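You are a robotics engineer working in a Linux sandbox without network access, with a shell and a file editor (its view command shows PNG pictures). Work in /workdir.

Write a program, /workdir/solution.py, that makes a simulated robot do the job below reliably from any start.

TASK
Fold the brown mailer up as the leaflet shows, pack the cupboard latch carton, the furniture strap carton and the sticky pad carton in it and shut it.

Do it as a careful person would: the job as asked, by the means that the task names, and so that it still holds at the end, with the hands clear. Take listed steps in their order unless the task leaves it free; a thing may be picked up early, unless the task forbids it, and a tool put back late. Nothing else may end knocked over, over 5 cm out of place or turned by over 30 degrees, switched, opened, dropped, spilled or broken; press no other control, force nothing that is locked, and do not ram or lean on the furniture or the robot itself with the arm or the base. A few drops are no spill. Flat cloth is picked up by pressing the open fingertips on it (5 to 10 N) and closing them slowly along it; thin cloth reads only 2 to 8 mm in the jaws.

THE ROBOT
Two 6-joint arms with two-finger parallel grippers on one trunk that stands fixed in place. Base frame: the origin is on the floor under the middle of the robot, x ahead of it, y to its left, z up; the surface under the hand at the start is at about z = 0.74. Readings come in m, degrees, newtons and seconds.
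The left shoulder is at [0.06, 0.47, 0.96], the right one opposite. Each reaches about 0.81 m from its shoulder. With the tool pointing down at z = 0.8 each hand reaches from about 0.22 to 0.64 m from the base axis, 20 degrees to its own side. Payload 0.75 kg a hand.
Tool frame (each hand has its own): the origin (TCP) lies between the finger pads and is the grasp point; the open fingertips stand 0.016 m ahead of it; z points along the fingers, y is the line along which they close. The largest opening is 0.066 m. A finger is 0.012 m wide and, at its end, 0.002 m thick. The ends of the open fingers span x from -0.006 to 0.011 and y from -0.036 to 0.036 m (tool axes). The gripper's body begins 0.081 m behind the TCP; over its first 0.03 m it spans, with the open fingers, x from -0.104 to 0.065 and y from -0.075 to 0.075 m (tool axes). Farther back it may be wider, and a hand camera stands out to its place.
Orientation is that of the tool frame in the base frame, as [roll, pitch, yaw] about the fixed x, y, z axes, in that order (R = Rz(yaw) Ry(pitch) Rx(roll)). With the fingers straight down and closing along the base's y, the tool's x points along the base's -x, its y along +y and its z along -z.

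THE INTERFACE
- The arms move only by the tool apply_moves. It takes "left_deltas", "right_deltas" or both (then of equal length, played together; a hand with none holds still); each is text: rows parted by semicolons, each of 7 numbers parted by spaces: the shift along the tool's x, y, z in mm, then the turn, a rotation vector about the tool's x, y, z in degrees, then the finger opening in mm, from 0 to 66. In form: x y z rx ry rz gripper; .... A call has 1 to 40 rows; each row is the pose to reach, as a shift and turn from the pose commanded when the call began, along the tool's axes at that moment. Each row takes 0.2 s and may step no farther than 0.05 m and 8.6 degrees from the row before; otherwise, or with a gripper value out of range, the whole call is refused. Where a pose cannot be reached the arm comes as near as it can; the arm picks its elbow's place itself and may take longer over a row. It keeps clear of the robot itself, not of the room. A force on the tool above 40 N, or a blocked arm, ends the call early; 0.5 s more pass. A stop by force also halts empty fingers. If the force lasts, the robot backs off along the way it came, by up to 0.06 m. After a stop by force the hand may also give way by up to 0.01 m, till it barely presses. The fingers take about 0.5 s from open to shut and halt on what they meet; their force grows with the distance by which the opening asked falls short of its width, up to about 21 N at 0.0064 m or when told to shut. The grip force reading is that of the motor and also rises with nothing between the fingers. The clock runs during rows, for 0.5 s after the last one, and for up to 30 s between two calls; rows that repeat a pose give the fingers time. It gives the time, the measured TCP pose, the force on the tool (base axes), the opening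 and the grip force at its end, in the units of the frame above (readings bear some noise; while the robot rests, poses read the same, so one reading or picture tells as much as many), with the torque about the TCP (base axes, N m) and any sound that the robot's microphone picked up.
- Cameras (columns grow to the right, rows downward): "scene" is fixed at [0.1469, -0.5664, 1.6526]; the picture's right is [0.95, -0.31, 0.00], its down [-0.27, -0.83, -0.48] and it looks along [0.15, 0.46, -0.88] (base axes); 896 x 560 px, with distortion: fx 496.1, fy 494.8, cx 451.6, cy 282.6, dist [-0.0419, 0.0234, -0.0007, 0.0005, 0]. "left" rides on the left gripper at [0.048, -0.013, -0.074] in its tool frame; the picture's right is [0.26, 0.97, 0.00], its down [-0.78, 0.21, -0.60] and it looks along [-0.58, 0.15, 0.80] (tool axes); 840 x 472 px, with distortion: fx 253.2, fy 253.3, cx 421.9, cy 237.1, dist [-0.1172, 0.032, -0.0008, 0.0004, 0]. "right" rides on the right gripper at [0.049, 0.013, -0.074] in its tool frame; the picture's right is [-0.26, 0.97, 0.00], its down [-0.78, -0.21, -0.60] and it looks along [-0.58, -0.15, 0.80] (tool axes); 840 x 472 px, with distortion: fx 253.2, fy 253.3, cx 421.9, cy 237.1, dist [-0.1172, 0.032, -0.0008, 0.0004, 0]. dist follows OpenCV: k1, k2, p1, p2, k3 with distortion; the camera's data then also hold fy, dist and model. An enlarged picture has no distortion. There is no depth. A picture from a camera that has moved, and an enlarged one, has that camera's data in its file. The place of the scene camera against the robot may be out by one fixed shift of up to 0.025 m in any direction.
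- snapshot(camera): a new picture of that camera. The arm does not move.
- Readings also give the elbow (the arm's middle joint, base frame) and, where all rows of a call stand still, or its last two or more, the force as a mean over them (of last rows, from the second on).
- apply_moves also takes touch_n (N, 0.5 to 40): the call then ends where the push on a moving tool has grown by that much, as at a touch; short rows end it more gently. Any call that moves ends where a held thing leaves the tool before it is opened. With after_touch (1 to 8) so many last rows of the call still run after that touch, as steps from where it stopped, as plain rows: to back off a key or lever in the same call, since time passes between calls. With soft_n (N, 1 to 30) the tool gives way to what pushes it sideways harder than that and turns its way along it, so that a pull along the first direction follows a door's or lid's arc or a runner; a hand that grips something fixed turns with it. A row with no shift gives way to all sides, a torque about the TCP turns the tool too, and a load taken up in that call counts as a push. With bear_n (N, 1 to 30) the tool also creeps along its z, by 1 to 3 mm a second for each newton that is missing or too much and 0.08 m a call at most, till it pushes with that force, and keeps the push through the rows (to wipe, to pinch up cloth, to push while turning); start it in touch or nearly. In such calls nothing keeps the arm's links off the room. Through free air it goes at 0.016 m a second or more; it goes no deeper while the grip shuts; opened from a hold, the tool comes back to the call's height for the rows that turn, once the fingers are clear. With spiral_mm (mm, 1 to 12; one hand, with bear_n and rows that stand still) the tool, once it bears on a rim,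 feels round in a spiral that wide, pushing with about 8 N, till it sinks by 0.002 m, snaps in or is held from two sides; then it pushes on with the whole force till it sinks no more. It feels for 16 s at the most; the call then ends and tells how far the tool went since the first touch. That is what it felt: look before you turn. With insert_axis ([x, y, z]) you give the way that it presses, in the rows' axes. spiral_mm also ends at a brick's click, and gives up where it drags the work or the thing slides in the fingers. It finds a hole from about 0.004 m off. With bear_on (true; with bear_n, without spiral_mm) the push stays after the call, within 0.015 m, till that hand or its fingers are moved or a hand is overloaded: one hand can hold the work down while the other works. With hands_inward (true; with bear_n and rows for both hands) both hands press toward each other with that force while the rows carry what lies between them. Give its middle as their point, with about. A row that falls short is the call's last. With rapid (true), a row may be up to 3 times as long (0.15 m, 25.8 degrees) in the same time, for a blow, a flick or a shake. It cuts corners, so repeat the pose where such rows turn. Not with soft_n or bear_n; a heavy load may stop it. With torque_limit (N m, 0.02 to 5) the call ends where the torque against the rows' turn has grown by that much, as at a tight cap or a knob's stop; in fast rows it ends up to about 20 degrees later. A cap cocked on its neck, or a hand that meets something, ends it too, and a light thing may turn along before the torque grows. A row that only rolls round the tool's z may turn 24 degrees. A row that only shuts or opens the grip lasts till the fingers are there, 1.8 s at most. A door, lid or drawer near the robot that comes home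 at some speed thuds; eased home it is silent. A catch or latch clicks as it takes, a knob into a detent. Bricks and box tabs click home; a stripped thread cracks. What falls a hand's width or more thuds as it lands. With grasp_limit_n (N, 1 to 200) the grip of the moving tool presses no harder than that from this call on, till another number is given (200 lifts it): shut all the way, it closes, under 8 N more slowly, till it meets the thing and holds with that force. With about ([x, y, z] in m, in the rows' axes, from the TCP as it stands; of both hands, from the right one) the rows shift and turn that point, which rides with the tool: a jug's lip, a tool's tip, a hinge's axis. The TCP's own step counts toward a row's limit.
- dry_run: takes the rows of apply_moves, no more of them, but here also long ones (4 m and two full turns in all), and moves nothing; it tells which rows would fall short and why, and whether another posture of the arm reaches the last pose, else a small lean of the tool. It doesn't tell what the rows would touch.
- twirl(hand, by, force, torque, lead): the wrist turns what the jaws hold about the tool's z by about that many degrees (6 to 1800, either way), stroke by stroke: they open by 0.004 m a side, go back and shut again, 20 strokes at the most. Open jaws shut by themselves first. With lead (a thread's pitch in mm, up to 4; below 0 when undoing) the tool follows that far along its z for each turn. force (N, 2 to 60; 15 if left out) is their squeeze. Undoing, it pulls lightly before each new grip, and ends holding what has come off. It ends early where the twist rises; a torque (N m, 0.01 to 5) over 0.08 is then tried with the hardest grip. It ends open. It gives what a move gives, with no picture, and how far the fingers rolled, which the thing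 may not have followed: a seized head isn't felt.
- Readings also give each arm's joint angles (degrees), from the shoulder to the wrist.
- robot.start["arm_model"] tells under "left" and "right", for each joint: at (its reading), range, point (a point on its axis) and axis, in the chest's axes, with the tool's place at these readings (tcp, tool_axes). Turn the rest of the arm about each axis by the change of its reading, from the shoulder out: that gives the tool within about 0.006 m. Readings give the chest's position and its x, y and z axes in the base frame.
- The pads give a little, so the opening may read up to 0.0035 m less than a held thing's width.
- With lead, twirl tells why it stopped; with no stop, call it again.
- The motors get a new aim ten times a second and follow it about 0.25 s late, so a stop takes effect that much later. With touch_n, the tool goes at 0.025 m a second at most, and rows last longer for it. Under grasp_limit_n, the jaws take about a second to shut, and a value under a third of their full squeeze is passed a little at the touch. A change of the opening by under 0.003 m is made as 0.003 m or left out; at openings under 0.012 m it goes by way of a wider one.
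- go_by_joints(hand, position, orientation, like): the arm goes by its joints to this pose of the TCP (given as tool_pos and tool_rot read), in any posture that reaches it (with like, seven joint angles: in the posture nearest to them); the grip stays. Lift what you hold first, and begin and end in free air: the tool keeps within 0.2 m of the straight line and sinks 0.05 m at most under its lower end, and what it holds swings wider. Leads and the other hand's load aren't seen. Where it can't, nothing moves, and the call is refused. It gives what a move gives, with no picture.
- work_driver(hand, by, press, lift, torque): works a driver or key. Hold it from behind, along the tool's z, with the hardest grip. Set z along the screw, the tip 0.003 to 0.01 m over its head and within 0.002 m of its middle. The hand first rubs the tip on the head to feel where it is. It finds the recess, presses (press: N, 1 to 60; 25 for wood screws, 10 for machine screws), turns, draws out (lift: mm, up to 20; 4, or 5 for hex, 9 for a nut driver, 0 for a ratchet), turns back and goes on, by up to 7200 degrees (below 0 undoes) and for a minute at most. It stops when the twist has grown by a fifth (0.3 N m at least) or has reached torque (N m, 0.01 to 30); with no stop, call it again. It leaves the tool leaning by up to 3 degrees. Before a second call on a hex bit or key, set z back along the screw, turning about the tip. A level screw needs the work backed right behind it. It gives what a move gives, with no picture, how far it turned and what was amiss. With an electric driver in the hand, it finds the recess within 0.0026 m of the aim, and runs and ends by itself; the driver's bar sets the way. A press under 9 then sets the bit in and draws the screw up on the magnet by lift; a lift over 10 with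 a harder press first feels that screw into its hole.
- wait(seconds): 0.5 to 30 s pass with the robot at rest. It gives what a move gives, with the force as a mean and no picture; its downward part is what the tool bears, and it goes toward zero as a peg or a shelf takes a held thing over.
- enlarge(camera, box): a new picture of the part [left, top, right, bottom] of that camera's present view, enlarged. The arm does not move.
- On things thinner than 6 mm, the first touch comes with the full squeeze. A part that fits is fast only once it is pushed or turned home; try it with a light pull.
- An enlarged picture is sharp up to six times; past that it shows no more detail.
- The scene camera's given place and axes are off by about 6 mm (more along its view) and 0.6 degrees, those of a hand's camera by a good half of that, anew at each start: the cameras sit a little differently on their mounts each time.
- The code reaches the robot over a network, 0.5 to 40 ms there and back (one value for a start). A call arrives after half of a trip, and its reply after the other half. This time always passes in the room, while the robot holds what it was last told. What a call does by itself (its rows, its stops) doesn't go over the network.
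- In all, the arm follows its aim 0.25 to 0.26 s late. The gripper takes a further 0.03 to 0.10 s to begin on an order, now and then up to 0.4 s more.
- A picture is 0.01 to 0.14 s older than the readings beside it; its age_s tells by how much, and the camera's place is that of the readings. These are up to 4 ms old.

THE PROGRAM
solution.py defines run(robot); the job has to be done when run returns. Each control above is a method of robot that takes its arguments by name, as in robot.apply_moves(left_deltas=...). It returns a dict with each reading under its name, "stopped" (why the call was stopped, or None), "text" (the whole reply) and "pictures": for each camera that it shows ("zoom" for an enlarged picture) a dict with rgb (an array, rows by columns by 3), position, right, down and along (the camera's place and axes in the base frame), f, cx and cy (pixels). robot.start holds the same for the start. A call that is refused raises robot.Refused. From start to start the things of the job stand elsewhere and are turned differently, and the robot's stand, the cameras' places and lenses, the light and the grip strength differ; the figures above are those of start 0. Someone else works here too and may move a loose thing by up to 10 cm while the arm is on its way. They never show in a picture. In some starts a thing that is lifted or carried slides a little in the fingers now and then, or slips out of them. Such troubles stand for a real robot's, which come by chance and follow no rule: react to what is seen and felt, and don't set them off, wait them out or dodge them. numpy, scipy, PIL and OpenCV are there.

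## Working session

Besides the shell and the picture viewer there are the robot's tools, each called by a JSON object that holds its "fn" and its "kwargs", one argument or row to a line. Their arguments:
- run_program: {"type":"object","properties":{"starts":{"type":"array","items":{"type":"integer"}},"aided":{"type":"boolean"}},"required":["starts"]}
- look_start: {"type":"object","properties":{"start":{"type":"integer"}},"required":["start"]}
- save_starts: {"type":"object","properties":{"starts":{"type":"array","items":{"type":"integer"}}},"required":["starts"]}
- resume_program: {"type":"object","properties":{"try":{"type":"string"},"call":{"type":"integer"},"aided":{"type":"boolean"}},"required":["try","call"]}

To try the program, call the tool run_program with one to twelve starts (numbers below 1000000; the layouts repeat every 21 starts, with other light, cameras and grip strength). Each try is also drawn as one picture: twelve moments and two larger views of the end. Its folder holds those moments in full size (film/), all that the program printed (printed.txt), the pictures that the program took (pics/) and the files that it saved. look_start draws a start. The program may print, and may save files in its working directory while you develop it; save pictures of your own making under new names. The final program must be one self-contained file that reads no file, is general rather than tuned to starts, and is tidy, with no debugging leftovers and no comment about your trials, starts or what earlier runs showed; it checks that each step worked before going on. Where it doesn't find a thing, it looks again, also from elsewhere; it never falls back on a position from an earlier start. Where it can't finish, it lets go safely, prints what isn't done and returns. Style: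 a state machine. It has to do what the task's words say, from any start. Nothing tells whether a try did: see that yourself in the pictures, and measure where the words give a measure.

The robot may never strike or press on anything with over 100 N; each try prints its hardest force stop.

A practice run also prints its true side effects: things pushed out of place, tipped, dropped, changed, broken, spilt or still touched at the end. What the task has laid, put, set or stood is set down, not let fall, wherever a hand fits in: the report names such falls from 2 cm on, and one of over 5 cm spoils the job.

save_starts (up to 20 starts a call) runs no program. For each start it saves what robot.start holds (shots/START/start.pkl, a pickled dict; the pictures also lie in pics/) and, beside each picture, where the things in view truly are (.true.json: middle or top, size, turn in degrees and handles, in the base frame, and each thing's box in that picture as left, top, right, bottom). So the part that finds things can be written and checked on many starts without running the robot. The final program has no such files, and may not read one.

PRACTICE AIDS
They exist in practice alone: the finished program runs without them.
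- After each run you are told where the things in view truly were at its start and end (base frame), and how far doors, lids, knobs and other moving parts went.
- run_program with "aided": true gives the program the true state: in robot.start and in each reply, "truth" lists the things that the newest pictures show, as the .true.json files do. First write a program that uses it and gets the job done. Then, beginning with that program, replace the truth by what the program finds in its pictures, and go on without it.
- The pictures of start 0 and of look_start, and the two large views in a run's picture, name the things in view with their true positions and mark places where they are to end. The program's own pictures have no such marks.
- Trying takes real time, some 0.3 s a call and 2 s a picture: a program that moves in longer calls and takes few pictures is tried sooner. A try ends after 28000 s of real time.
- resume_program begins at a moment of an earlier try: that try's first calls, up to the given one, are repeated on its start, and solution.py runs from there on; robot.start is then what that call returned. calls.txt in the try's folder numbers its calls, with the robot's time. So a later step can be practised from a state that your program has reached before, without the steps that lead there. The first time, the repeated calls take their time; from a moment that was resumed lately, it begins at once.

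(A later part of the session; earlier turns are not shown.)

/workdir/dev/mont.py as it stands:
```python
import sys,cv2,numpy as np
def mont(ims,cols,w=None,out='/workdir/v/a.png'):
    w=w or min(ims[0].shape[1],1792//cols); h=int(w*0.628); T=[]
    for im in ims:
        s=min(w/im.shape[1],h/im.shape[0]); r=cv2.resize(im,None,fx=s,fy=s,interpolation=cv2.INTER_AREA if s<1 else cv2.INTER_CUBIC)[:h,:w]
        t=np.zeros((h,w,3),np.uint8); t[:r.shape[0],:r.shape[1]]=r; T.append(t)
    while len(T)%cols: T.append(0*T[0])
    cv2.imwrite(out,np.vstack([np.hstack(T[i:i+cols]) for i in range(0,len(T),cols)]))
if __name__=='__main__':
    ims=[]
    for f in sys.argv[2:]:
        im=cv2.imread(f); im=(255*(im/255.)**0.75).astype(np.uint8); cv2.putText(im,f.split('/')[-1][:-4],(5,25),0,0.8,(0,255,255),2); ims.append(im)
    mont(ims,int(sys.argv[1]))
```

```bash
cd /workdir; ls runs | tail -8; ls runs/026_start2 | head -30; ls runs/054_start2; cat dev/fake.py; cat dev/chk.py; cat dev/e6.py dev/e7.py dev/e9.py dev/e10.py dev/e12.py; cat runs/026_start2/printed.txt | cut -c1-200
```

```text
047_start2
048_start2
049_start2
050_start2
051_start2
052_start2
053_start2
054_start2
calls.txt
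ck_front.pkl
f005_pinch.png
f006_a90.png
f007_alone.png
f008_a135.png
f009_a150.png
f010_free.png
film
film.png
fit002.pkl
fit004.pkl
fit012.pkl
pic001.pkl
pic002.pkl
pic003.pkl
pic004.pkl
pic005.pkl
pic006.pkl
pic007.pkl
pic008.pkl
pic009.pkl
pic010.pkl
pic011.pkl
pic012.pkl
pics
printed.txt
servo.pkl
solution.py
calls.txt
ck_l90.pkl
ck_pre.pkl
ck_wing2.pkl
f001_pinch.png
f002_w45.png
f003_most.png
f004_free.png
f005_w90.png
f006_swept.png
f007_pinch.png
f008_off.png
f009_up.png
f010_l45.png
f011_l78.png
f012_off.png
f014_on.png
f015_bent.png
f016_l56.png
f017_l67.png
f018_let.png
f019_l90.png
f020_f12.png
f021_off.png
film
film.png
fit013.pkl
pic001.pkl
pic002.pkl
pic003.pkl
pic004.pkl
pic005.pkl
pic006.pkl
pic007.pkl
pic008.pkl
pic009.pkl
pic010.pkl
pic011.pkl
pic012.pkl
pic013.pkl
pic014.pkl
pic015.pkl
pic016.pkl
pic017.pkl
pic018.pkl
pic019.pkl
pic020.pkl
pic021.pkl
pics
printed.txt
servo.pkl
solution.py
"""Offline run of solution.py with perfect tracking; reports reach, singularities and clearances."""
import sys,pickle,types,builtins
from scipy.spatial import cKDTree
G={}; exec(open('/workdir/dev/chk.py').read(),G); parts,poly_dist=G['parts'],G['poly_dist']
src=open('/workdir/solution.py').read().replace('run=guarded(run)','')
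S={'__name__':'sol'}; exec(compile(src,'solution.py','exec'),S); np=S['np']
BOX=[None]; _init=S['Mailer'].__init__
def init(s,*a,**k):
    _init(s,*a,**k)
    if sys._getframe(1).f_code.co_name in('run','restore','__init__','<lambda>'): BOX[0]=s
S['Mailer'].__init__=init
class Rob:
    start=pickle.load(open('/workdir/shots/2/start.pkl','rb')); Refused=Exception; wait=lambda s,**k:{}
def restore(robot,path):
    d=pickle.load(open(path,'rb')); m=S['Motion'](S['Counted'](robot,0)); P=S['Pose']
    un=lambda v:P(v['p'],v['R']) if isinstance(v,dict) and set(v)=={'p','R'} else S['Mailer'](un(v['box']),v['angles']) if isinstance(v,dict) and 'box' in v else v
    for k,A in m.arms.items(): A.__dict__.update({a:un(v) for a,v in d['arms'][k].items()})
    m.push=d['push']; return m,{k:un(v) for k,v in d['extra'].items()}
ab=lambda n:''.join(x[0] for x in n.split()) if ' ' in n else n
def report(m,arm,rows,kind):
    worst={}; box=BOX[0]; other=[a for a in m.arms.values() if a is not arm][0]
    tree=cKDTree(np.vstack(list(parts(other.goal,other.opening).values())))
    def note(k,d,lim):
        if d<lim: worst[k]=min(worst.get(k,99),d)
    for q,w,*_ in rows[::max(1,len(rows)//8)]+rows[-1:]:
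        P=parts(arm.pose_at(q),w); note('q5',abs(q[4]),14); note('q6room',175-abs(q[5]),10)
        for k,p in P.items():
            if k not in('tip','fing'): note(k+'/table',p[:,2].min()-740,8)
            note(k+'/plat',np.hypot(np.maximum(p[:,0]-170,0),np.maximum(p[:,2]-833,0)).min(),15)
            note(k+'/leaf',(600+.2*(p[:,2]-740)-p[:,0]).min(),10)
            if box and k!='tip':
                for n,poly in S['PANELS'].items(): note(k+'/'+ab(n),poly_dist(poly,box.panel(n).inverse()(p)).min(),2 if k=='fing' else 7)
        note('other',tree.query(np.vstack(list(P.values())))[0].min(),15)
    if worst:
        f=sys._getframe(2); print('  !',f.f_locals.get('tag',f.f_code.co_name),f.f_lineno-(N0 if f.f_lineno>N0 else 0),kind,arm.name[0],' '.join('%s=%.0f'%x for x in worst.items()))
N0=src[:src.rindex('def run(robot)')].count('\n')
def move(m,paths,step=25.,free=True,**o):
    plans={a:m.plan(a,w,step) for a,w in paths.items()}
    for a,rows in plans.items():
        a.wanted=a.joints=a.aim=rows[-1][0]; a.opening=a.width=rows[-1][1]; m.push[a.name]=rows[-1][2]
    for a,rows in plans.items(): report(m,a,rows,'move')
def swing(m,a,pose,near=None):
    q=a.joints_for(pose,a.wanted if near is None else near)
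    if q is None or (abs(q[[3,5]])>172).any(): raise S['Trouble']('swing %s %s'%(pose.p,q))
    rows=[(a.wanted+(q-a.wanted)*t,a.opening) for t in np.linspace(0,1,9)]; a.wanted=a.joints=a.aim=q; report(m,a,rows,'swing')
M=S['Motion']; M.move=move; M.swing=swing; M.settle=lambda *a,**k:None
nop=lambda *a,**k:None
S.update(restore=restore,film=nop,peek=nop,shot=nop,rep=nop,checkpoint=nop,observe=nop,true_box=lambda m,b:b.pose,print=print if len(sys.argv)>1 else nop,FAKE=True)
try: S['run'](Rob())
except Exception as e:
    import traceback; print('FAILED',repr(e),[(t.name,t.lineno-(N0 if t.lineno>N0 else 0)) for t in traceback.extract_tb(e.__traceback__)][1:])
else: print('ok')
for _f in ('core','vision0','box'): exec(open('/workdir/dev/%s.py'%_f).read())
np.set_printoptions(precision=1, suppress=True, linewidth=170)
def _fr(z0,x0,y0,z1,x1,y1,n=5):
    P=[]
    for t in np.linspace(0,1,max(2,int(abs(z1-z0)/5))):
        xa=np.array(x0)*(1-t)+np.array(x1)*t; ya=np.array(y0)*(1-t)+np.array(y1)*t; z=-(z0*(1-t)+z1*t)
        nx=max(2,int(abs(xa[1]-xa[0])/6)+1); ny=max(2,int(abs(ya[1]-ya[0])/6)+1)
        for i,x in enumerate(np.linspace(*xa,nx)):
            for j,y in enumerate(np.linspace(*ya,ny)):
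                if i in(0,nx-1) or j in(0,ny-1) or t in(0,1): P.append((x,y,z))
    return np.array(P)
_FING=np.vstack([_fr(0,(-4.9,4.9),(0,1.7),50,(-25,22),(4.9,24)),_fr(50,(-25,22),(4.9,24),81,(-28,25),(8,37))])
_BODY={'rail':_fr(81,(-22,18),(-75,75),110,(-22,18),(-75,75)),'cam':_fr(90,(25,63),(-22,22),125,(25,63),(-22,22)),
 'dummy':_fr(116,(-107,-30),(-22,22),156,(-107,-30),(-22,22)),'wrist':_fr(110,(-30,30),(-32,32),235,(-30,30),(-32,32))}
def parts(pose,w):
    F=np.vstack([_FING+(0,w/2,0),(_FING+(0,w/2,0))*(1,-1,1)])
    d={'tip':F[F[:,2]>-12],'fing':F[F[:,2]<=-12]}|_BODY
    return {k:pose(v) for k,v in d.items()}
def poly_dist(poly,Q):
    a=poly;b=np.roll(poly,-1,0);e=b-a
    t=np.clip(((Q[:,None,:2]-a)*e).sum(-1)/(e*e).sum(-1),0,1); d=np.linalg.norm(Q[:,None,:2]-a-t[...,None]*e,axis=-1).min(1)
    cr=e[:,0]*(Q[:,None,1]-a[:,1])-e[:,1]*(Q[:,None,0]-a[:,0]); ins=(cr<=0).all(1)|(cr>=0).all(1)
    return np.hypot(np.where(ins,0,d),Q[:,2]-1.4)-1.4
NEAR={1:vec(45,0,100,0,70,0),-1:vec(45,0,100,0,70,0)}
def check(tag,side,pose,w,box=None,other=None,lim=12,skip=(),leaf=600):
    q=backward(side,pose*TIP.inverse(),NEAR[side]); out=[]
    if q is not None: NEAR[side]=q
    P=parts(pose,w)
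    for k,p in P.items():
        if k!='tip' and p[:,2].min()-TABLE<lim: out.append('%s/table %.0f'%(k,p[:,2].min()-TABLE))
        d=np.hypot(np.maximum(p[:,0]-170,0),np.maximum(p[:,2]-833,0)).min()
        if d<lim+10: out.append('%s/platform %.0f'%(k,d))
        d=(leaf+0.2*(p[:,2]-TABLE)-p[:,0]).min()
        if d<lim: out.append('%s/leaflet %.0f'%(k,d))
        if box:
            for n,poly in PANELS.items():
                if n in skip: continue
                d=poly_dist(poly,box.panel(n).inverse()(p)).min()
                if d<(lim if k not in('tip','fing') else 3): out.append('%s/%s %.0f'%(k,''.join(x[0] for x in n.split()) if ' ' in n else n,d))
    if other:
        from scipy.spatial import cKDTree
        d=cKDTree(np.vstack(list(parts(*other).values()))).query(np.vstack(list(P.values())))[0].min()
        if d<30: out.append('other %.0f'%d)
    bad=q is None or (q<JOINT_LOW).any() or (q>JOINT_HIGH).any()
    print(tag,'UNREACH' if bad else '',None if q is None else np.round(q).astype(int),', '.join(out))
def draw(items,centre,out='/workdir/v/a.png',views=((200,25),(270,5),(180,89)),s=1.25):
    rows=[]
    for box,hands in items:
        T=[]
        for az,el in views:
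            d=vec(cos(el)*cos(az),cos(el)*sin(az),sin(el)); r=unit(np.cross(Z,d)); u=np.cross(d,r)
            im=np.full((400,560,3),255,np.uint8); f=lambda p:np.c_[280+s*(p-centre)@r,260-s*(p-centre)@u].astype(np.int32)
            for n,poly in PANELS.items(): cv2.polylines(im,[f(box.panel(n)(np.c_[poly,np.full(len(poly),1.4)]))],True,(30,100,170),1,cv2.LINE_AA)
            for (pose,w),c in zip(hands,((200,0,0),(0,130,0))):
                for p in parts(pose,w).values():
                    for x,y in f(p):
                        if 0<=x<560 and 0<=y<400: im[y,x]=c
            T.append(im)
        rows.append(np.hstack(T))
    cv2.imwrite(out,np.vstack(rows))
def run(robot):
    m,ex=restore(robot,'/workdir/runs/022_start2/ck_back.pkl'); L,R=m.arms['left'],m.arms['right']
    box=Mailer(ex['blank'],{'back wall':80}); C=vec(390,0,780)
    box.pose=on_table(346,1,-13); m.move({A:[A.goal.shifted((-30,70*A.side,0))] for A in (L,R)}); film(m,C,700); true_box(m,box)
    slide(m,box,on_table(405,15,5)); film(m,C,700,'slid'); B=true_box(m,box)
    shot(m,L,'sideL'); shot(m,R,'sideR')
    H=((20,-82),(0,-1,1.05),(-1,0,0))
    m.move({R:[B*Pose((10,-150,50),tool_axes(*H[1:]))]}); press(m,R,B,*H,20,rise=20)
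    w=18
    def hook(a,d=0,gap=0,push=None,step=None):
        lu=np.interp(a,(0,45,90,120,150),(13,15,15,20,28)); T=B.R@tool_axes((-np.tan(np.radians(lu)),.17,1),(0,1,0))
        W=box.bent({'front wall':a}).panel('front wall')
        p=W((-125.4-gap,-18,0))+T[:,2]*d if a+lu<90 else W((-125.4+d,-18,-gap))
        return Way(finger_at(p,T,w,-B.R[:,0]),w,push=push,step=step)
    def force(a,radial=0,extra=0):
        W=box.bent({'front wall':a}).panel('front wall').R
        return W[:,2]*(4*(.45*a+6)/60+extra)+radial*W[:,0]
    m.move({L:[hook(0,-60)]}); shot(m,L,'front')
    m.move({L:[hook(0,-10,1.5)]}); m.settle(L)
    m.move({L:[hook(0,0,1.5,step=3),Way(push=(0,0,-6))]},free=False)
    m.move({L:[hook(0,0,0,B.R@vec(7,0,-6))]},free=False); rep(m,L,'edge',B); peek(m,L,'edge',100)
    m.move({L:[hook(a,-1,0,force(a,7),5) for a in (8,16,24,32)]},free=False); rep(m,L,'32',B); peek(m,L,'32',150)
    m.move({L:[hook(a,d,0,force(a,r),8) for a,d,r in ((42,3,4),(55,7,2),(70,9,0),(85,9,0))]},free=False); rep(m,L,'85',B); peek(m,L,'85',250)
    m.move({L:[hook(a,9,0,force(a,2),8) for a in (95,105,115,125)]},free=False); rep(m,L,'125',B); film(m,C,500,'125')
    m.move({R:[Way(R.pose,push=(0,0,0)),R.pose.shifted((8,-20,20)),R.pose.shifted((0,-100,60))]},step=20,free=False)
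    for a,x in ((135,0),(145,4),(152,8)):
        m.move({L:[hook(a,9,0,force(a,3+x/2,x),6)]},free=False); rep(m,L,'a%d'%a,B); film(m,C,500,'a%d'%a)
    m.move({L:[hook(a,9,0,force(a,1)*max(0,a-80)/70,8) for a in range(140,69,-10)]+[hook(70,-40,5)]},free=False); film(m,C,500,'free')
    shot(m,L,'after'); shot(m,R,'afterR')
    checkpoint(m,'front',blank=true_box(m,box))
def run(robot):
    m,ex=restore(robot,'/workdir/runs/024_start2/ck_front.pkl'); L,R=m.arms['left'],m.arms['right']
    box=Mailer(ex['blank'],{'back wall':80,'left back ear':-25,'right back ear':-12}); C=vec(390,0,780); B=box.pose
    m.move({L:[L.goal.shifted((0,130,0)),B*Pose((-100,150,60),tool_axes((0,.15,1),(-1,0,0)))],R:[B*Pose((-12,-130,110),tool_axes((0,-.15,1),(0,-1,0)))]})
    observe(m,box,[L,R],10)
    fold_wall(m,box,'front',C)
    observe(m,box,[L,R],30,loose={'front wall':5})
    checkpoint(m,'front',box=box)
def run(robot):
    m,ex=restore(robot,'/workdir/runs/043_start2/ck_held.pkl'); L,R=m.arms['left'],m.arms['right']
    box=ex['box']; C=vec(400,-20,780)
    roll_side(m,R,L,box,C)
def run(robot):
    m,ex=restore(robot,'/workdir/runs/041_start2/ck_squeezed.pkl'); H,A=m.arms['left'],m.arms['right']
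    box=ex['box']; C=vec(400,-20,780); s, B = A.side, box.pose; n = A.name; o = B.R @ (0, s, 0)
    def go(tag, *ways, step=10):
        m.move({A: ways}, step=step, free=False); rep(m, A, tag, B); film(m, C, 400, tag)
    def two(lean, inward, down, v, z, roll=90, w=0):
        R = B.R @ rot_y(-17) @ rot_x(-s * lean) @ tool_axes(Z, (-cos(roll), s * sin(roll), 0))
        return Way(Pose(B((0, s * v, z)), R), w, push=-inward * o - down * Z)
    m.move({H:[Pose(H.goal.p,B.R@rot_x(-15)@B.R.T@H.goal.R)]},step=3,free=False)
    go('free', two(5,0,0,82,42,0,40), two(10,0,0,82,70,0,60), two(15,0,0,110,110,0,60), two(30,0,0,170,110,45,30), two(35,0,0,170,85))
    go('corner', two(35,0,0,145,62), two(30,0,0,125,72), two(25,0,0,105,77),two(20,3,4,90,77), step=8)
    go('top', two(5,5,10,87.5,75), step=4)
    go('top', two(-5,3,13,86,73), step=4)
    go('top', two(-12,2,17,85,71), step=4)
    go('top', two(-15,2,22,85,70), step=4)
    checkpoint(m,'top',box=box)
    go('off', Way(A.pose, push=(0, 0, 0)), two(0,0,0,90,85), two(20,0,0,130,110), two(20,0,0,150,120,45,30), two(20,0,0,150,120,0,64))
def run(robot):
    m,ex=restore(robot,'/workdir/runs/050_start2/ck_raised.pkl'); L,R=m.arms['left'],m.arms['right']
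    box=ex['box']; C=vec(400,40,780)
    roll_side(m,L,R,box,C)
    box.angles.update({'left outer wall':90,'left wall top':92,'left inner wall':88})
    checkpoint(m,'formed',box=box)
  <2 obs> [393.8  19.3] -2.8  358/398 | lfe=0 rbe=-12 B 394 19 0 -2 t0
  <4 obs> [394.4  19.5] -2.7  200/217 | bw=80 lbe=-25 lfe=0 rbe=-12 B 394 19 0 -2 t0
down at [ 1.96  0.76 -0.21]
edge at [ 1.61 -0.49 -0.16]
lifted to [-3.38 -1.18 -3.04]
in l t241.1 tip [-100.6   92.3   10.3] err [ 2.9 -0.1 -0.9] F [-2.8  2.5  1.8] w14.9
pinch l t242.4 tip [-100.6   94.5    7.9] err [ 2.8 -1.5 -0.4] F [ 3.9 -4.5 -0.3] w1.9
  [5 pinch] bw=80 fw=1 lbe=-25 lfe=49 rbe=-12 B 394 18 0 -2 t0
a90 l t247.0 tip [-56.2  99.7  44.1] err [ 0.4  0.7 -4.3] F [-0.9  1.9 -8.6] w2.2
  [6 a90] bw=80 fw=90 lbe=-25 lfe=0 rbe=-12 B 394 18 0 -2 t0
alone l t256.7 tip [-51.6  98.6  43.5] err [ 3.8 -0.6 -0.7] F [-3.8  3.2 13.4] w2.2
  [7 alone] fw=93 lbe=-25 lfe=-1 rbe=-12 B 398 18 1 -1 t0
a135 l t259.7 tip [-28.4  95.4  36.7] err [ 2.5 -0.8  0.3] F [-3.4  1.1 10.8] w2.2
  [8 a135] fw=135 lbe=-25 lfe=-45 rbe=-12 B 399 18 1 -1 t0
a150 l t261.3 tip [-22.6  94.3  31.4] err [ 0.5 -0.9  2.2] F [-6.9  2.8 24.6] w2.2
  [9 a150] fw=145 lbe=-25 lfe=-50 rbe=-12 rfe=-14 B 399 18 0 -1 t0
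back l t266.3 tip [-59.6  98.3  43. ] err [ 3.  -0.7 -0.7] F [-2.   0.9  3.9] w1.9
  [10 free] lbe=-25 lfe=-5 low=0 rbe=-12 rfe=-5 B 399 17 0 -2 t0
  <12 obs> [398.  18.] -2.0 fw=84~1.8 172/212 | lbe=-25 lfe=-5 low=0 rbe=-12 rfe=-5 B 399 17 0 -2 t0
CHECKPOINT front call 241
```

View /workdir/start0/pics/000_scene.png

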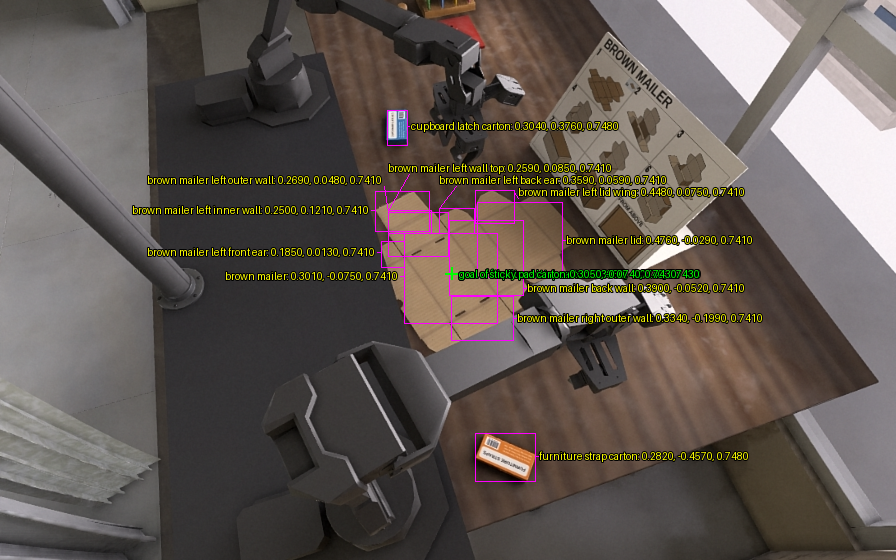

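```bash
cd /workdir; ls v; sed -n '/^def fold_wall/,/^def run/p' runs/026_start2/solution.py; sed -n '/^def run/,$p' runs/022_start2/solution.py; cut -c1-200 runs/022_start2/printed.txt; ls runs/002*/ runs/002*/pics | head -40
```

```text
a.png
p2.png
p3.png
sc0.png
sc12.png
sc16.png
sc4.png
sc8.png
def fold_wall(m, box, end, C):
    L, R = m.arms['left'], m.arms['right']; S = SWING[end]; su = S['su']; wall, ear = end + ' wall', f'left {end} ear'
    press(m, R, box.pose, (S['hold'], -15), (0, -.15, 1), (0, -1, 0), 22, rise=100)
    m.move({L: [Way(box.pose * Pose((101 * su, 125, 45), tool_axes((0, .15, 1), (-1, 0, 0))), 50)]}); observe(m, box, [L, R], 6)
    lift_edge(m, L, box, ear, (101 * su, 141.5), 50, (-1, 0, 0), force=6)
    r = [47]
    def fork(a, w=0, out=9, push=None, z=1.4, beta=None):
        e, b = (np.interp(a, (0, 30, 60, 90, 110, 130, 150), S[k]) for k in ('ear', 'beta')); b = b if beta is None else beta
        E = box.bent({wall: a, ear: e}).panel(ear)
        return Way(E * Pose((su * (56.5 + r[0]), 90 + out, z), tool_axes((su * sin(b), cos(b), 0), (S['cam'], 0, 0))), w, push=push)
    def force(a, radial=0):
        W = box.bent({wall: a}).panel(wall).R
        return W[:, 2] * 4 * (.45 * a + 6) / r[0] - su * radial * W[:, 0]
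    m.move({L: [fork(0, 30, 45, (0, 0, 0), 15, 0), fork(0, 14, 25, z=6), fork(0, 14, 9, z=6)]}, step=10, free=False); rep(m, L, 'in', box.pose)
    m.move({L: [fork(0), Way(dwell=2)]}, free=False); rep(m, L, 'pinch', box.pose); peek(m, L, 'pinch', 250)
    m.move({L: [fork(x, push=force(x)) for x in np.linspace(0, 90, 10)[1:]]}, step=10, free=False); rep(m, L, 'a90', box.pose); film(m, C, 600, 'a90')
    box.angles[wall] = 90
    if not globals().get('FAKE'): r[0] = L.pose.p[2] - TABLE - 1.4 - 9 * sin(S['beta'][3]) * 0
    m.move({L: [fork(92, push=force(92, 6))]}, free=False)
    let_up(m, [R], 15); m.move({R: [R.goal.shifted((0, 0, 70)), R.goal.shifted((0, -160, 70))]})
    press(m, R, box.pose, (0, -185), Z, (0, -1, 0), 18, rise=60); rep(m, L, 'alone', box.pose); film(m, C, 600, 'alone')
    m.move({L: [fork(x, push=force(x, 4)) for x in np.linspace(92, 135, 6)[1:]]}, step=10, free=False); rep(m, L, 'a135', box.pose); film(m, C, 600, 'a135')
    m.move({L: [fork(x, push=force(x, 2) - f * Z) for x, f in ((143, 4), (150, 10))]}, step=10, free=False); rep(m, L, 'a150', box.pose); film(m, C, 600, 'a150')
    m.move({L: [fork(x, push=force(x) * max(0, x - 80) / 70) for x in np.linspace(140, 80, 7)]}, step=10, free=False); rep(m, L, 'back', box.pose)
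    box.angles[wall] = 80
    m.move({L: [fork(80, 36), Way(dwell=2), fork(80, 36, 80)]}, step=15, free=False); let_up(m, [R], 60); film(m, C, 600, 'free')
def run(robot):
def run(robot):
    m,ex=restore(robot,'/workdir/runs/020_start2/ck_up.pkl'); L,R=m.arms['left'],m.arms['right']
    B=ex['blank']; box=Mailer(B); C=B((100,0,60))
    def fork(a,w=0,out=9,beta=15,push=None,z=1.4,step=None):
        e=np.interp(a,(0,30,60,90,110,130,150,178),(50,42,25,0,-25,-50,-66,-72))
        E=box.bent({'back wall':a,'left back ear':e}).panel('left back ear')
        return Way(E*Pose((98,90+out,z),tool_axes((sin(beta),cos(beta),0),(-1,0,0))),w,push=push,step=step)
    def force(a,radial=0):
        W=box.bent({'back wall':a}).panel('back wall').R
        return W[:,2]*4*(.45*a+6)/47-radial*W[:,0]
    m.move({R:[Way(push=(0,0,-15))]},free=False)
    box.pose=on_table(385,0,-3); d=box.pose.p-B.p; B=box.pose
    m.move({R:[Way(R.goal.shifted(d),push=(9,0,-15))],L:[fork(95,push=force(95))]},step=12,free=False); rep(m,L,'drag',B); rep(m,R,'drag',B); film(m,C,600,'drag')
    m.move({L:[fork(100,push=force(100,4))]},free=False)
    let_up(m,[R],15); m.move({R:[R.goal.shifted((-50,-120,30)),R.goal.shifted((-20,-220,60))]})
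    m.move({L:[fork(x,push=force(x,4)) for x in np.linspace(100,135,5)[1:]]},step=10,free=False); rep(m,L,'135',B); film(m,C,600,'a135')
    B=box.pose=tpose(m).shifted((-3.5,3,0)); a0=m.robot.truth['back wall']['now']
    def way(a,push=None,gap=0):
        W=box.bent({'back wall':a}).panel('back wall')
        return Way(Pose(W((56.6+57,-40,-1.5-gap)),B.R@tool_axes((.2,-.6,.8),(-1,0,0))),0,push=push)
    m.swing(R,way(a0,gap=25).pose.shifted((20,-120,40)))
    m.move({R:[way(a0,gap=25),way(a0,gap=6)]}); m.move({R:[way(a0,(0,0,-6))]},step=4,free=False); rep(m,R,'on',B); film(m,C,600,'on')
    m.move({L:[Way(L.pose,30,push=(0,0,0),dwell=2),L.pose*Pose((0,0,-70))]},step=15,free=False); m.move({L:[L.goal.shifted((0,80,30))]}); rep(m,R,'left off',B); film(m,C,600,'off')
    checkpoint(m,'hand',blank=B)
    for a in (145,155,165,172,178):
        m.move({R:[way(a,(0,0,-7))]},step=6,free=False); rep(m,R,'a%d'%a,B); film(m,C,500,'a%d'%a)
    peek(m,R,'flat',250)
    m.move({R:[way(a,(0,0,-max(0,a-90)/14)) for a in range(170,119,-10)]},step=10,free=False); film(m,C,600,'rel')
    m.move({R:[Way(R.goal.shifted((25,-25,15)),push=(0,0,0)),R.goal.shifted((45,-120,20))]},step=15); film(m,C,600,'free')
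    m.swing(R,Pose((380,-200,840),tool_axes((0,-.3,1),(-1,0,0))))
    m.swing(L,Pose((380,200,840),tool_axes((0,.3,1),(-1,0,0))))
    checkpoint(m,'back',blank=B)
    for force,t in ((12,(410,0,0)),(6,(380,0,8)),(18,(410,0,0))):
        box.pose=tpose(m).shifted((-3.5,3,0)); slide(m,box,on_table(*t),force); film(m,C,700,'slid %d'%force)
run=guarded(run)
drag l t137.1 tip [ 51.3 104.2  36.7] err [-2.4  5.4 -6.1] F [1.3 2.2 0.9] w2.2
drag r t137.1 tip [-1.6 -6.8  1.8] err [-0.6  3.2 -1. ] F [-10.9  -2.3  15.1] w0.0
  [1 drag] bw=93 lbe=-4 lid=-1 | base [0.382, -0.002, 0.741] -5.0 tilt 0
135 l t145.6 tip [27.3 94.9 34.9] err [-5.2 -0.1 -0.9] F [ 4.9 -4.   4.4] w2.2
  [2 a135] bw=133 lbe=-52 low=0 | base [0.372, -0.004, 0.742] -6.0 tilt 0
on r t151.1 tip [ 22.7 -44.1  39.6] err [ 3.  -4.5 -5. ] F [4.1 2.5 5.1] w0.0
  [3 on] bw=134 lbe=-52 lid=0 | base [0.37, -0.003, 0.741] -7.0 tilt 0
left off r t155.0 tip [ 21.5 -45.1  37.9] err [ 1.6 -5.3 -6.7] F [2.7 0.  4.1] w0.0
  [4 off] bw=135 lbe=-25 rbe=-1 | base [0.369, -0.003, 0.741] -8.0 tilt 0
CHECKPOINT hand call 146
a145 r t157.0 tip [ 19.5 -45.2  34.1] err [ 7.3 -6.  -2.4] F [3.9 1.5 9.4] w0.0
  [5 a145] bw=139 lbe=-25 rbe=-4 | base [0.369, -0.003, 0.741] -8.0 tilt 0
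a155 r t158.0 tip [ 18.1 -45.   31.5] err [11.3 -6.2  3.4] F [ 3.8 -0.6 12.2] w0.0
  [6 a155] bw=143 lbe=-25 rbe=-11 | base [0.369, -0.003, 0.741] -8.0 tilt 0
a165 r t159.0 tip [ 18.1 -44.   27.8] err [15.3 -5.6  8.8] F [ 2.3 -3.7 19. ] w0.0
  [7 a165] bw=146 lbe=-26 rbe=-19 | base [0.369, -0.003, 0.741] -8.0 tilt 0
a172 r t160.0 tip [ 17.9 -43.4  25.5] err [16.9 -5.2 13.3] F [ 1.5 -5.1 20.7] w0.0
  [8 a172] bw=148 lbe=-29 rbe=-26 | base [0.369, -0.003, 0.741] -8.0 tilt 0
a178 r t160.8 tip [ 18.6 -42.5  23.6] err [18.5 -4.4 17.3] F [ 0.8 -6.9 25.8] w0.0
  [9 a178] bw=150 lbe=-34 rbe=-30 | base [0.369, -0.003, 0.741] -8.0 tilt 0
  [10 flat] bw=150 lbe=-34 rbe=-30 | base [0.369, -0.003, 0.741] -8.0 tilt 0
  [11 rel] bw=102 lbe=-25 rbe=-12 | base [0.35, -0.002, 0.741] -14.0 tilt 0
  [12 free] bw=85 lbe=-25 rbe=-12 | base [0.35, -0.002, 0.741] -14.0 tilt 0
CHECKPOINT back call 164
lag [-0.05 -5.7   0.  ] [10.03  1.79  0.  ]
lag [-2.12 -4.84  0.  ] [-3.27  1.92  0.  ]
lag [-2.   -4.77  0.  ] [-3.4   2.05  0.  ]
  [13 slid 12] lbe=-25 lfe=0 rbe=-21 rlw=-7 | base [0.394, 0.006, 0.742] -7.0 tilt 0
lag [-4.73 -6.87 -0.  ] [ 8.13 -4.17 -0.  ]
lag [ 3.    2.73 -0.  ] [ 2.74 -2.54 -0.  ]
lag [2.52 3.22 0.  ] [ 0.65 -1.42 -0.  ]
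  [14 slid 6] lbe=-25 lfe=0 rbe=-20 rlw=-7 | base [0.396, 0.002, 0.742] 1.0 tilt 0
lag [11.39 -2.66  0.  ] [11.73 -2.83  0.  ]
FAILED Trouble a move ended early: stopped in row 2 (left hand): the force on the tool passed its limit at 40 N (the readings are from after the stop); the commanded pose is now the measured one [('ru
runs/002_start2/:
calls.txt
film
film.png
pics
printed.txt
solution.py

runs/002_start2/pics:
000_left.json
000_left.png
000_right.json
000_right.png
000_scene.json
000_scene.png
001_zoom.json
001_zoom.png
002_zoom.json
002_zoom.png
003_zoom.json
003_zoom.png
004_zoom.json
004_zoom.png
005_zoom.json
005_zoom.png
006_zoom.json
006_zoom.png
007_zoom.json
007_zoom.png
009_left.json
009_left.png
```

```bash
cd /workdir; for r in 043 044 048 049 050 051; do echo "## $r"; sed -n '/^def run/,$p' runs/${r}_start2/solution.py | cut -c1-220; done; cut -c1-200 runs/051_start2/printed.txt;  cut -c1-200 runs/050_start2/printed.txt
```

```text
## 043
def run(robot):
    m,ex=restore(robot,'/workdir/runs/032_start2/ck_raisedright.pkl'); L,R=m.arms['left'],m.arms['right']
    box=ex['box']; C=vec(400,-20,780)
    let_up(m,[L],110)
    hold_ears(m,L,box,-1); film(m,C,400,'held')
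    checkpoint(m,'held',box=box)
    roll_side(m,R,L,box,C)
run=guarded(run)
## 044
def run(robot):
    m,ex=restore(robot,'/workdir/runs/043_start2/ck_held.pkl'); L,R=m.arms['left'],m.arms['right']
    box=ex['box']; C=vec(400,-20,780)
    roll_side(m,R,L,box,C)
run=guarded(run)
## 048
def run(robot):
    m,ex=restore(robot,'/workdir/runs/047_start2/ck_clicked.pkl'); L,R=m.arms['left'],m.arms['right']
    box=ex['box']; C=vec(400,40,780); box.pose=box.pose.shifted((0,3,0))
    box.angles.update({'right outer wall':90,'right wall top':92,'right inner wall':88,'front wall':87,'back wall':86})
    let_up(m,[L],30); m.move({L:[L.goal.shifted((-30,130,20))]})
    hold_base(m,R,box,v=38,cam=-1,lean=.2); film(m,C,400,'held')
    raise_inner(m,L,box)
    checkpoint(m,'raised',box=box)
    roll_side(m,L,R,box,C)
    box.angles.update({'left outer wall':90,'left wall top':92,'left inner wall':88})
    checkpoint(m,'formed',box=box)
run=guarded(run)
## 049
def run(robot):
    m,ex=restore(robot,'/workdir/runs/047_start2/ck_clicked.pkl'); L,R=m.arms['left'],m.arms['right']
    box=ex['box']; C=vec(400,40,780); box.pose=box.pose.shifted((0,3,0))
    box.angles.update({'right outer wall':90,'right wall top':92,'right inner wall':88,'front wall':87,'back wall':86})
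    let_up(m,[L],30); m.move({L:[L.goal.shifted((-30,130,20))]})
    hold_base(m,R,box,v=38,cam=-1,lean=.2)
    checkpoint(m,'held',box=box)
    raise_inner(m,L,box)
    checkpoint(m,'raised',box=box)
    roll_side(m,L,R,box,C)
    box.angles.update({'left outer wall':90,'left wall top':92,'left inner wall':88})
    checkpoint(m,'formed',box=box)
run=guarded(run)
## 050
def run(robot):
    m,ex=restore(robot,'/workdir/runs/049_start2/ck_held.pkl'); L,R=m.arms['left'],m.arms['right']
    box=ex['box']; C=vec(400,40,780)
    raise_inner(m,L,box)
    checkpoint(m,'raised',box=box)
    roll_side(m,L,R,box,C)
    box.angles.update({'left outer wall':90,'left wall top':92,'left inner wall':88})
    checkpoint(m,'formed',box=box)
run=guarded(run)
## 051
def run(robot):
    m,ex=restore(robot,'/workdir/runs/050_start2/ck_raised.pkl'); L,R=m.arms['left'],m.arms['right']
    box=ex['box']; C=vec(400,40,780)
    roll_side(m,L,R,box,C)
    box.angles.update({'left outer wall':90,'left wall top':92,'left inner wall':88})
    checkpoint(m,'formed',box=box)
run=guarded(run)
under [162.2  62.3 162.2  62.3] [ 0.3 -0.2 -2.4] w0.0
  [1 under] bw=88 fw=88 lbe=90 liw=7 low=44 lwt=7 rbe=90 rfe=90 riw=86 row=90 rwt=93 B 408 20 0 -3 t0
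h90 [110.4  65.2  94.3  82.8] [-3.   4.2  2.3] w23.9
  [2 h90] lfe=90 liw=3 low=90 lwt=5 B 408 20 0 -3 t0
in [99.9 64.  84.7 81.1] [-2.  10.5  2.5] w22.9
  [3 in] lbe=91 liw=8 llw=-2 lwt=37 B 408 20 0 -3 t0
top [94.2 41.  76.2 60.4] [ 2.3  2.5 16.7] w26.4
  [4 top] lbe=90 liw=32 lwt=101 B 408 20 0 -3 t0
down [95.4 21.3 55.3 24.8] [-1.7  1.3  3.7] w40.3
  [5 down] lbe=89 lfe=89 liw=49 low=89 lwt=98 B 408 20 0 -3 t0
CHECKPOINT down call 396
shut [94.3 21.8 85.3 22.6] [ 5.7 -7.5 -2.9] w9.0
  [6 shut] lbe=90 lfe=90 liw=107 low=90 lwt=73 B 408 20 0 -3 t0
TEXT heard: click, click
tilt [95.1 22.2 86.1 21.4] [-3.5  5.2  3.7] w9.0
  [7 tilt] liw=100 lwt=80 B 407 20 0 -3 t0
drag [95.1  5.6 85.8  5.5] [ 3.9 -6.1  9.8] w9.3
  [8 drag] fw=89 lwt=81 B 407 20 0 -3 t0
open [107.2  87.4  71.2  87. ] [ 0.4 -0.7 -3.4] w36.0
  [9 open] liw=98 B 407 20 0 -3 t0
click [78.7 67.9 78.7 67.9] [-2.9  0.1 25.8] w0.0
  [10 click] liw=86 lwt=94 B 407 20 0 -3 t0
off [149.9 119.4 149.9 119.4] [ 4.5 -2.3 -3.8] w0.0
  [11 off] llw=-1 lwt=93 B 407 20 0 -3 t0
CHECKPOINT formed call 410
  <1 obs> [407.7  21.8] -4.0  86/119 | bw=87 fw=88 lfe=90 rbe=89 rfe=89 riw=86 row=89 rwt=93 B 408 20 0 -3 t0
down [ -2.94 240.68  -0.26] [-4.3  1.8 11.9]
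  [2 down] bw=87 fw=88 lfe=90 lid=-1 rbe=89 riw=86 row=89 rwt=93 B 408 20 0 -3 t0
edge [ -3.14 233.77   0.32] [-4.3  7.2  6.5]
  [3 edge] bw=87 fw=88 lbe=90 lfe=90 rbe=89 riw=86 row=89 rwt=93 B 408 20 0 -3 t0
up [ -3.24 223.72  31.61] [ 4.8  0.4 -3.3]
  [4 up] bw=87 fw=88 lbe=90 lfe=90 liw=7 low=8 lwt=7 rbe=89 riw=86 row=89 rwt=93 B 408 20 0 -3 t0
arc [ -2.87 169.56 104.59] [ 1.1  1.2 -4.4]
  [5 arc] bw=87 fw=88 lfe=90 liw=7 llw=-1 low=46 lwt=8 rbe=89 riw=86 row=89 rwt=93 B 408 20 0 -3 t0
  <6 obs> [407.   19.9] -4.2 low=19~1.3 lwt=-0~1.9 liw=-5~3.3 203/359 | bw=87 fw=88 lfe=90 liw=0 lwt=0 lid=-1 rbe=89 rfe=89 riw=86 row=89 rwt=93 B 408 20 0 -3 t0
CHECKPOINT raised call 384
under l t491.9 tip [ -0.7 162.   61.9] err [ 2.4  1.8 -0.1] F [-0.8  1.2 -3.5] w0.0
   tips [162.   61.9 162.   61.9]
  [7 under] bw=87 fw=88 lbe=90 liw=6 low=44 lwt=7 rbe=89 rfe=89 riw=86 row=89 rwt=93 B 408 20 0 -3 t0
h90 l t494.0 tip [  1.3 102.2  74. ] err [ 4.7  5.1 -1.4] F [-3.3  4.5  2. ] w23.9
   tips [110.2  65.1  94.2  82.8]
  [8 h90] fw=88 lbe=90 lfe=90 liw=2 low=90 lwt=4 rbe=89 rfe=89 riw=86 row=89 rwt=93 B 408 20 0 -3 t0
in l t495.4 tip [ 4.5 92.1 72.8] err [ 7.8  4.8 -0.1] F [-2.6 10.8  2.3] w22.9
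   tips [99.7 64.3 84.5 81.4]
  [9 in] fw=88 lbe=91 lfe=90 liw=8 llw=-1 low=90 lwt=37 rbe=89 rfe=89 riw=86 row=89 B 408 20 0 -3 t0
top l t498.1 tip [-1.8 85.  50.9] err [ 1.1 -1.9 -3.1] F [ 3.9  0.7 17.2] w26.7
   tips [94.  41.  75.9 60.7]
  [10 top] fw=88 lbe=90 lfe=90 liw=32 low=90 lwt=100 rbe=89 rfe=89 riw=86 row=89 rwt=93 B 408 20 0 -3 t0
down l t501.3 tip [-2.7 76.2 12.8] err [ 0.4  0.2 -2.2] F [-2.5  1.9  2.7] w43.4
   tips [97.9 12.9 54.5 12.7]
  [11 down] fw=88 lbe=89 lfe=89 liw=54 low=89 lwt=98 rbe=89 rfe=89 riw=86 row=89 rwt=93 B 408 20 0 -3 t0
shut l t503.5 tip [-1.5 90.2 13.9] err [ 1.6  0.1 -1.1] F [ 3.5 -6.2 -2.2] w8.4
   tips [94.4 13.9 86.  13.9]
  [12 shut] fw=88 lbe=89 lfe=89 liw=109 low=90 lwt=70 rbe=89 rfe=89 riw=86 row=89 rwt=93 B 408 20 0 -4 t0
open l t506.4 tip [-1.  89.4 86.7] err [ 2.3  3.2 -3.3] F [ 0.6 -0.8 -3.4] w35.7
   tips [107.3  86.9  71.6  86.6]
  [13 open] fw=88 lfe=89 liw=109 llw=-1 low=89 lwt=69 rbe=89 rfe=89 riw=86 row=89 rwt=93 B 408 20 0 -4 t0
click l t511.8 tip [-1.9 79.3 67.3] err [ 1.2  0.2 -0.7] F [ 0.  -0.3 25.9] w0.0
   tips [79.3 67.3 79.3 67.3]
  [14 click] fw=88 lbe=89 lfe=89 liw=63 low=89 lwt=98 rbe=89 rfe=89 riw=86 row=89 rwt=93 B 408 20 0 -4 t0
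off l t515.7 tip [ -4.1 149.8 118.4] err [-1.1 -0.1 -1.6] F [ 4.8 -1.8 -2.8] w0.0
   tips [149.8 118.4 149.8 118.4]
  [15 off] bw=88 fw=88 liw=59 llw=-1 low=51 lwt=55 rbe=89 rfe=89 riw=86 row=89 rwt=93 B 408 20 0 -4 t0
CHECKPOINT formed call 404
```

```bash
cd /workdir; python3 dev/mont.py 3 runs/002_start2/pics/00[1-6]_zoom.png; cut -c1-200 runs/054_start2/printed.txt; cut -c1-200 runs/052_start2/printed.txt; sed -n '/^def run/,$p' runs/032_start2/solution.py
```

```text
side l t602.1 tip [-18.9  89.5  51.5] err [ 3.1 -0.6 -0.5] F [-1.5  2.2  1.9] w8.7
side l t603.4 tip [-19.3  89.4  50.9] err [ 2.7 -0.7 -1.1] F [-2.2  3.  16.8] w8.7
pinch r t613.6 tip [ 107.4 -124.7  113.6] err [1.2 1.3 0.4] F [-5.5 -2.2  2.6] w2.2
  [1 pinch] bw=89 fw=90 lbe=90 lfe=90 liw=87 llw=90 low=90 lwt=93 rbe=90 rlw=-2 rwt=92 B 329 -2 0 -1 t0
w45 r t616.0 tip [  84.7 -112.8  138.2] err [-0.2  0.3  2.4] F [ 1.5  0.2 -2.9] w2.2
  [2 w45] bw=90 lid=-46 rlw=44 B 328 -2 1 -1 t0
most r t618.6 tip [ 81.5 -65.9 143.6] err [ 3.2 -0.5  0.8] F [-3.8 -8.4  2. ] w2.2
  [3 most] lid=-47 rlw=112 tf=66 B 329 -2 0 -1 t0
free r t622.2 tip [  66.3 -121.1  173.9] err [ 1.6 -0.5 -0. ] F [ 4.   3.  -1.8] w30.1
  [4 free] rlw=56 B 329 -2 0 -1 t0
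w90 r t627.1 tip [ 89.6 -82.4 116.6] err [ 1.6 -0.4 -1.3] F [-5.8 -3.1  1.7] w54.6
  [5 w90] lid=-42 rlw=95 B 329 -2 1 -1 t0
swept r t628.5 tip [ 99.  -54.5 110.1] err [ 4.6 -2.  -1. ] F [-3.9 -3.   2.4] w27.9
  [6 swept] lid=-52 rlw=146 B 329 -2 1 -1 t0
pinch r t629.7 tip [103.3 -52.3 108.3] err [ 4.3 -0.3  2.1] F [-6.3 -4.1  5.2] w6.2
  [7 pinch] bw=89 lid=-48 rlw=172 B 330 -2 0 -0 t0
off r t632.5 tip [ 101.4 -174.2  130.6] err [ 0.4  0.4 -0.1] F [ 4.   0.2 -3.8] w54.2
  [8 off] lid=-43 rlw=90 B 330 -2 0 -0 t0
CHECKPOINT wing2 call 484
top r t642.4 tip [  0.1 -90.5  71.1] err [ 0.1 -0.   0.1] F [ 0.  -0.5 23.1] w0.0
up l t659.1 tip [ 74.3  59.3 153.2] err [ 1.5  1.2 -2.9] F [ 6.7 -1.8 -3.6] w0.0
  [9 up] bw=91 lwt=92 lid=-6 rfe=90 riw=87 row=90 B 330 -2 1 -0 t1
l45 l t661.0 tip [  9.6  59.5 136. ] err [ 3.   1.4 -1.4] F [ 6.2 -2.2 -2.5] w0.0
  [10 l45] lid=38 B 330 -2 0 -0 t0
l78 l t662.8 tip [-18.7  58.   97. ] err [ 2.3 -0.1  0. ] F [1.5 0.5 3.6] w0.0
  [11 l78]  B 330 -2 0 -0 t0
off l t667.2 tip [ 38.2 169.  155.4] err [ 1.1 -1.   2.1] F [ 4.1 -2.1 -3.1] w0.0
  [12 off] lid=32 B 330 -2 1 -0 t0
  <13 obs> [327.1  -3.1] -1.3 lid=41~0.6 tf=59~0.8 125/178 |  B 330 -2 1 -0 t0
CHECKPOINT pre call 504
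on l t674.8 tip [-14.4  19.2 130.6] err [ 0.5 -0.8 -3. ] F [ 4.5 -5.1 -0.3] w66.0
  [14 on] lid=42 tf=70 B 330 -2 0 -0 t0
bent l t676.8 tip [ -4.   20.1 120.7] err [0.7 0.1 0.1] F [-0.3 -4.5  1.6] w40.9
  [15 bent] lid=50 tf=125 B 330 -2 0 -0 t0
l56 l t677.8 tip [ -8.   20.9 107.8] err [ 4.5  0.8 -0.7] F [ 0.  -4.6 -0.2] w40.6
  [16 l56] lid=53 tf=126 B 330 -2 0 -0 t0
l67 l t679.5 tip [-14.5  21.7  93.9] err [5.7 1.5 0.1] F [-2.2 -1.   4.6] w44.0
  [17 l67] lid=61 tf=124 B 330 -2 0 -0 t0
let l t680.8 tip [-32.8  22.3  98.7] err [7.3 2.2 0.6] F [ 2.  -1.  -1.4] w62.3
  [18 let] fw=89 lid=60 tf=106 B 330 -2 0 -0 t0
l90 l t682.4 tip [-51.   24.6  65.1] err [ 5.2  4.5 -4.3] F [ 2.  -0.5  4.4] w62.3
  [19 l90] lid=89 tf=91 B 330 -2 0 -0 t0
CHECKPOINT l90 call 518
f12 l t684.8 tip [-52.8  25.4  60.6] err [ 3.6  5.3 -7.3] F [ 2.4 -1.3 13.8] w62.9
  [20 f12] lid=91 tf=88 B 330 -2 0 -0 t0
off l t687.6 tip [-49.5  20.8 118.1] err [ 3.5  0.7 -1.2] F [ 0.3 -0.3 -4.2] w61.7
  [21 off]  B 330 -2 0 -0 t0
  <2 obs> [410.   20.9] -2.8 lid=-1~1.9 bw=86~0.8 95/116 | bw=89 fw=89 lfe=90 liw=86 lwt=93 lid=-2 rbe=90 rfe=90 riw=86 B 410 21 0 -3 t0
side r t541.3 tip [-20.6 -87.2  51.8] err [ 1.6  2.8 -0.2] F [-0.2 -0.3  0.8] w8.7
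side r t544.3 tip [-20.  -91.2  51.9] err [ 2.  -1.2 -0.1] F [4.1 4.8 7.5] w8.7
  <4 obs> [330.  -2.] -0.2 lid=-1~4.0 bw=86~1.0 87/111 | llw=-1 lid=-1 riw=87 row=90 rwt=93 B 331 -1 1 -0 t0
CHECKPOINT moved call 422
in l t553.1 tip [ 72.9  62.  222.8] err [ 0.5  0.  -0.7] F [-3.4  3.2  0.7] w38.4
  [5 in]  B 330 -2 1 -0 t0
pinch l t554.6 tip [ 73.3  61.3 222.1] err [ 0.9 -0.7 -1.4] F [-5.2  3.   1.2] w2.2
  [6 pinch] lid=-5 tf=2 B 330 -2 1 -0 t0
t60 l t556.5 tip [ 77.5  59.6 207.2] err [-1.4 -2.4  1. ] F [-1.1  0.3  7.8] w2.2
  [7 t60] bw=86 lid=-14 tf=55 B 333 -3 0 -2 t0
t90 l t557.9 tip [ 83.1  59.5 186.5] err [-2.  -2.5  0.5] F [ 1.1 -0.2  8.2] w2.2
  [8 t90] lid=-24 tf=88 B 333 -3 0 -2 t0
most l t559.5 tip [ 95.9  59.4 150.2] err [-1.5 -2.6 -0.3] F [0.7 0.  8.9] w2.2
  [9 most] bw=89 lid=-43 tf=131 B 332 -3 0 -1 t0
back l t562.7 tip [161.7  59.2 119.2] err [-0.1 -2.8  3. ] F [-4.2 -0.2  3.2] w2.2
  [10 back] bw=88 lid=-84 tf=97 B 331 -3 0 -1 t0
rest l t567.7 tip [107.6 166.  223.3] err [-0.8  0.5  1.2] F [ 4.  -2.4 -3.5] w40.0
  [11 rest] bw=89 lid=-43 B 330 -3 1 -0 t0
CHECKPOINT tuck call 438
  <13 obs> [329.2  -2.2] -0.9 lid=-41~0.5 tf=68~10.0 198/326 |  B 330 -3 1 -0 t0
w45 l t575.4 tip [ 80.9 124.  120.8] err [ 5.2  4.9 -2.5] F [ 4.9  0.8 -4.5] w0.0
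  [14 w45] bw=90 lbe=90 llw=9 B 330 -3 3 -0 t2
w90 l t577.2 tip [ 92.   88.1 114.6] err [ 7.7  6.  -0.3] F [-2.8  3.6  1.3] w52.4
  [15 w90] llw=15 lid=-19 B 327 0 7 1 t4
swept l t578.6 tip [ 96.1  57.4 108.8] err [ 5.8  4.3 -0.1] F [-2.5  2.3  2.1] w26.7
  [16 swept] bw=91 llw=8 lid=-20 B 327 -1 6 1 t3
pinch l t579.8 tip [ 98.7  54.2 104.5] err [ 4.   1.2 -0.1] F [-4.   2.2  2.2] w0.0
  [17 pinch] llw=3 lid=-32 tf=67 B 327 -1 3 -0 t2
off l t582.4 tip [102.8 171.  130.7] err [ 2.1  2.  -0.8] F [ 4.5 -1.2 -3.6] w54.2
  [18 off] llw=2 B 325 -2 1 1 t0
CHECKPOINT wing1 call 452
side l t591.1 tip [-16.4  89.4  52.1] err [ 5.6 -0.7  0.1] F [0.8 0.9 0.7] w8.7
side l t592.4 tip [-16.8  89.5  50.4] err [ 5.2 -0.6 -1.6] F [ 0.5  1.6 12.1] w8.7
  <20 obs> [324.1  -1.9] -0.2 lid=-35~1.3 tf=68~10.0 116/235 | fw=90 liw=87 low=90 rwt=92 B 324 -1 0 -0 t0
w45 r t603.2 tip [  75.7 -123.1  122.8] err [ 5.6 -4.1 -1.8] F [ 5.  -0.9 -6. ] w0.0
  [21 w45] rlw=13 B 324 -1 3 -0 t2
w90 r t605.0 tip [ 88.1 -88.2 117.3] err [ 8.5 -6.3  0.2] F [-3.2 -3.5  2.7] w53.9
  [22 w90] lid=-15 rlw=18 B 321 -3 6 -1 t3
swept r t606.4 tip [ 93.4 -56.4 112.2] err [ 7.2 -3.4  0.4] F [-3.1 -3.4  2.2] w26.7
  [23 swept] lid=-17 rlw=11 B 321 -3 5 -1 t3
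pinch r t607.5 tip [ 94.9 -53.9 107.9] err [ 3.9 -1.  -0.1] F [-3.8 -2.   2.7] w0.0
  [24 pinch] lid=-29 rlw=6 tf=66 B 321 -3 3 -1 t2
off r t610.1 tip [  95.5 -168.8  135.6] err [1.5 0.2 0.2] F [ 4.2  0.  -4.3] w53.9
  [25 off] lid=-26 rlw=5 B 320 -3 2 -2 t1
CHECKPOINT wing2 call 470
def run(robot):
    m,ex=restore(robot,'/workdir/runs/029_start2/ck_ears.pkl'); L,R=m.arms['left'],m.arms['right']
    box=ex['box']; C=vec(400,-20,780)
    let_up(m,[L],110); m.move({L:[L.goal.shifted((0,180,20))]})
    hold_base(m,L,box,v=42,cam=-1)
    roll_side(m,R,L,box,C)
run=guarded(run)
```

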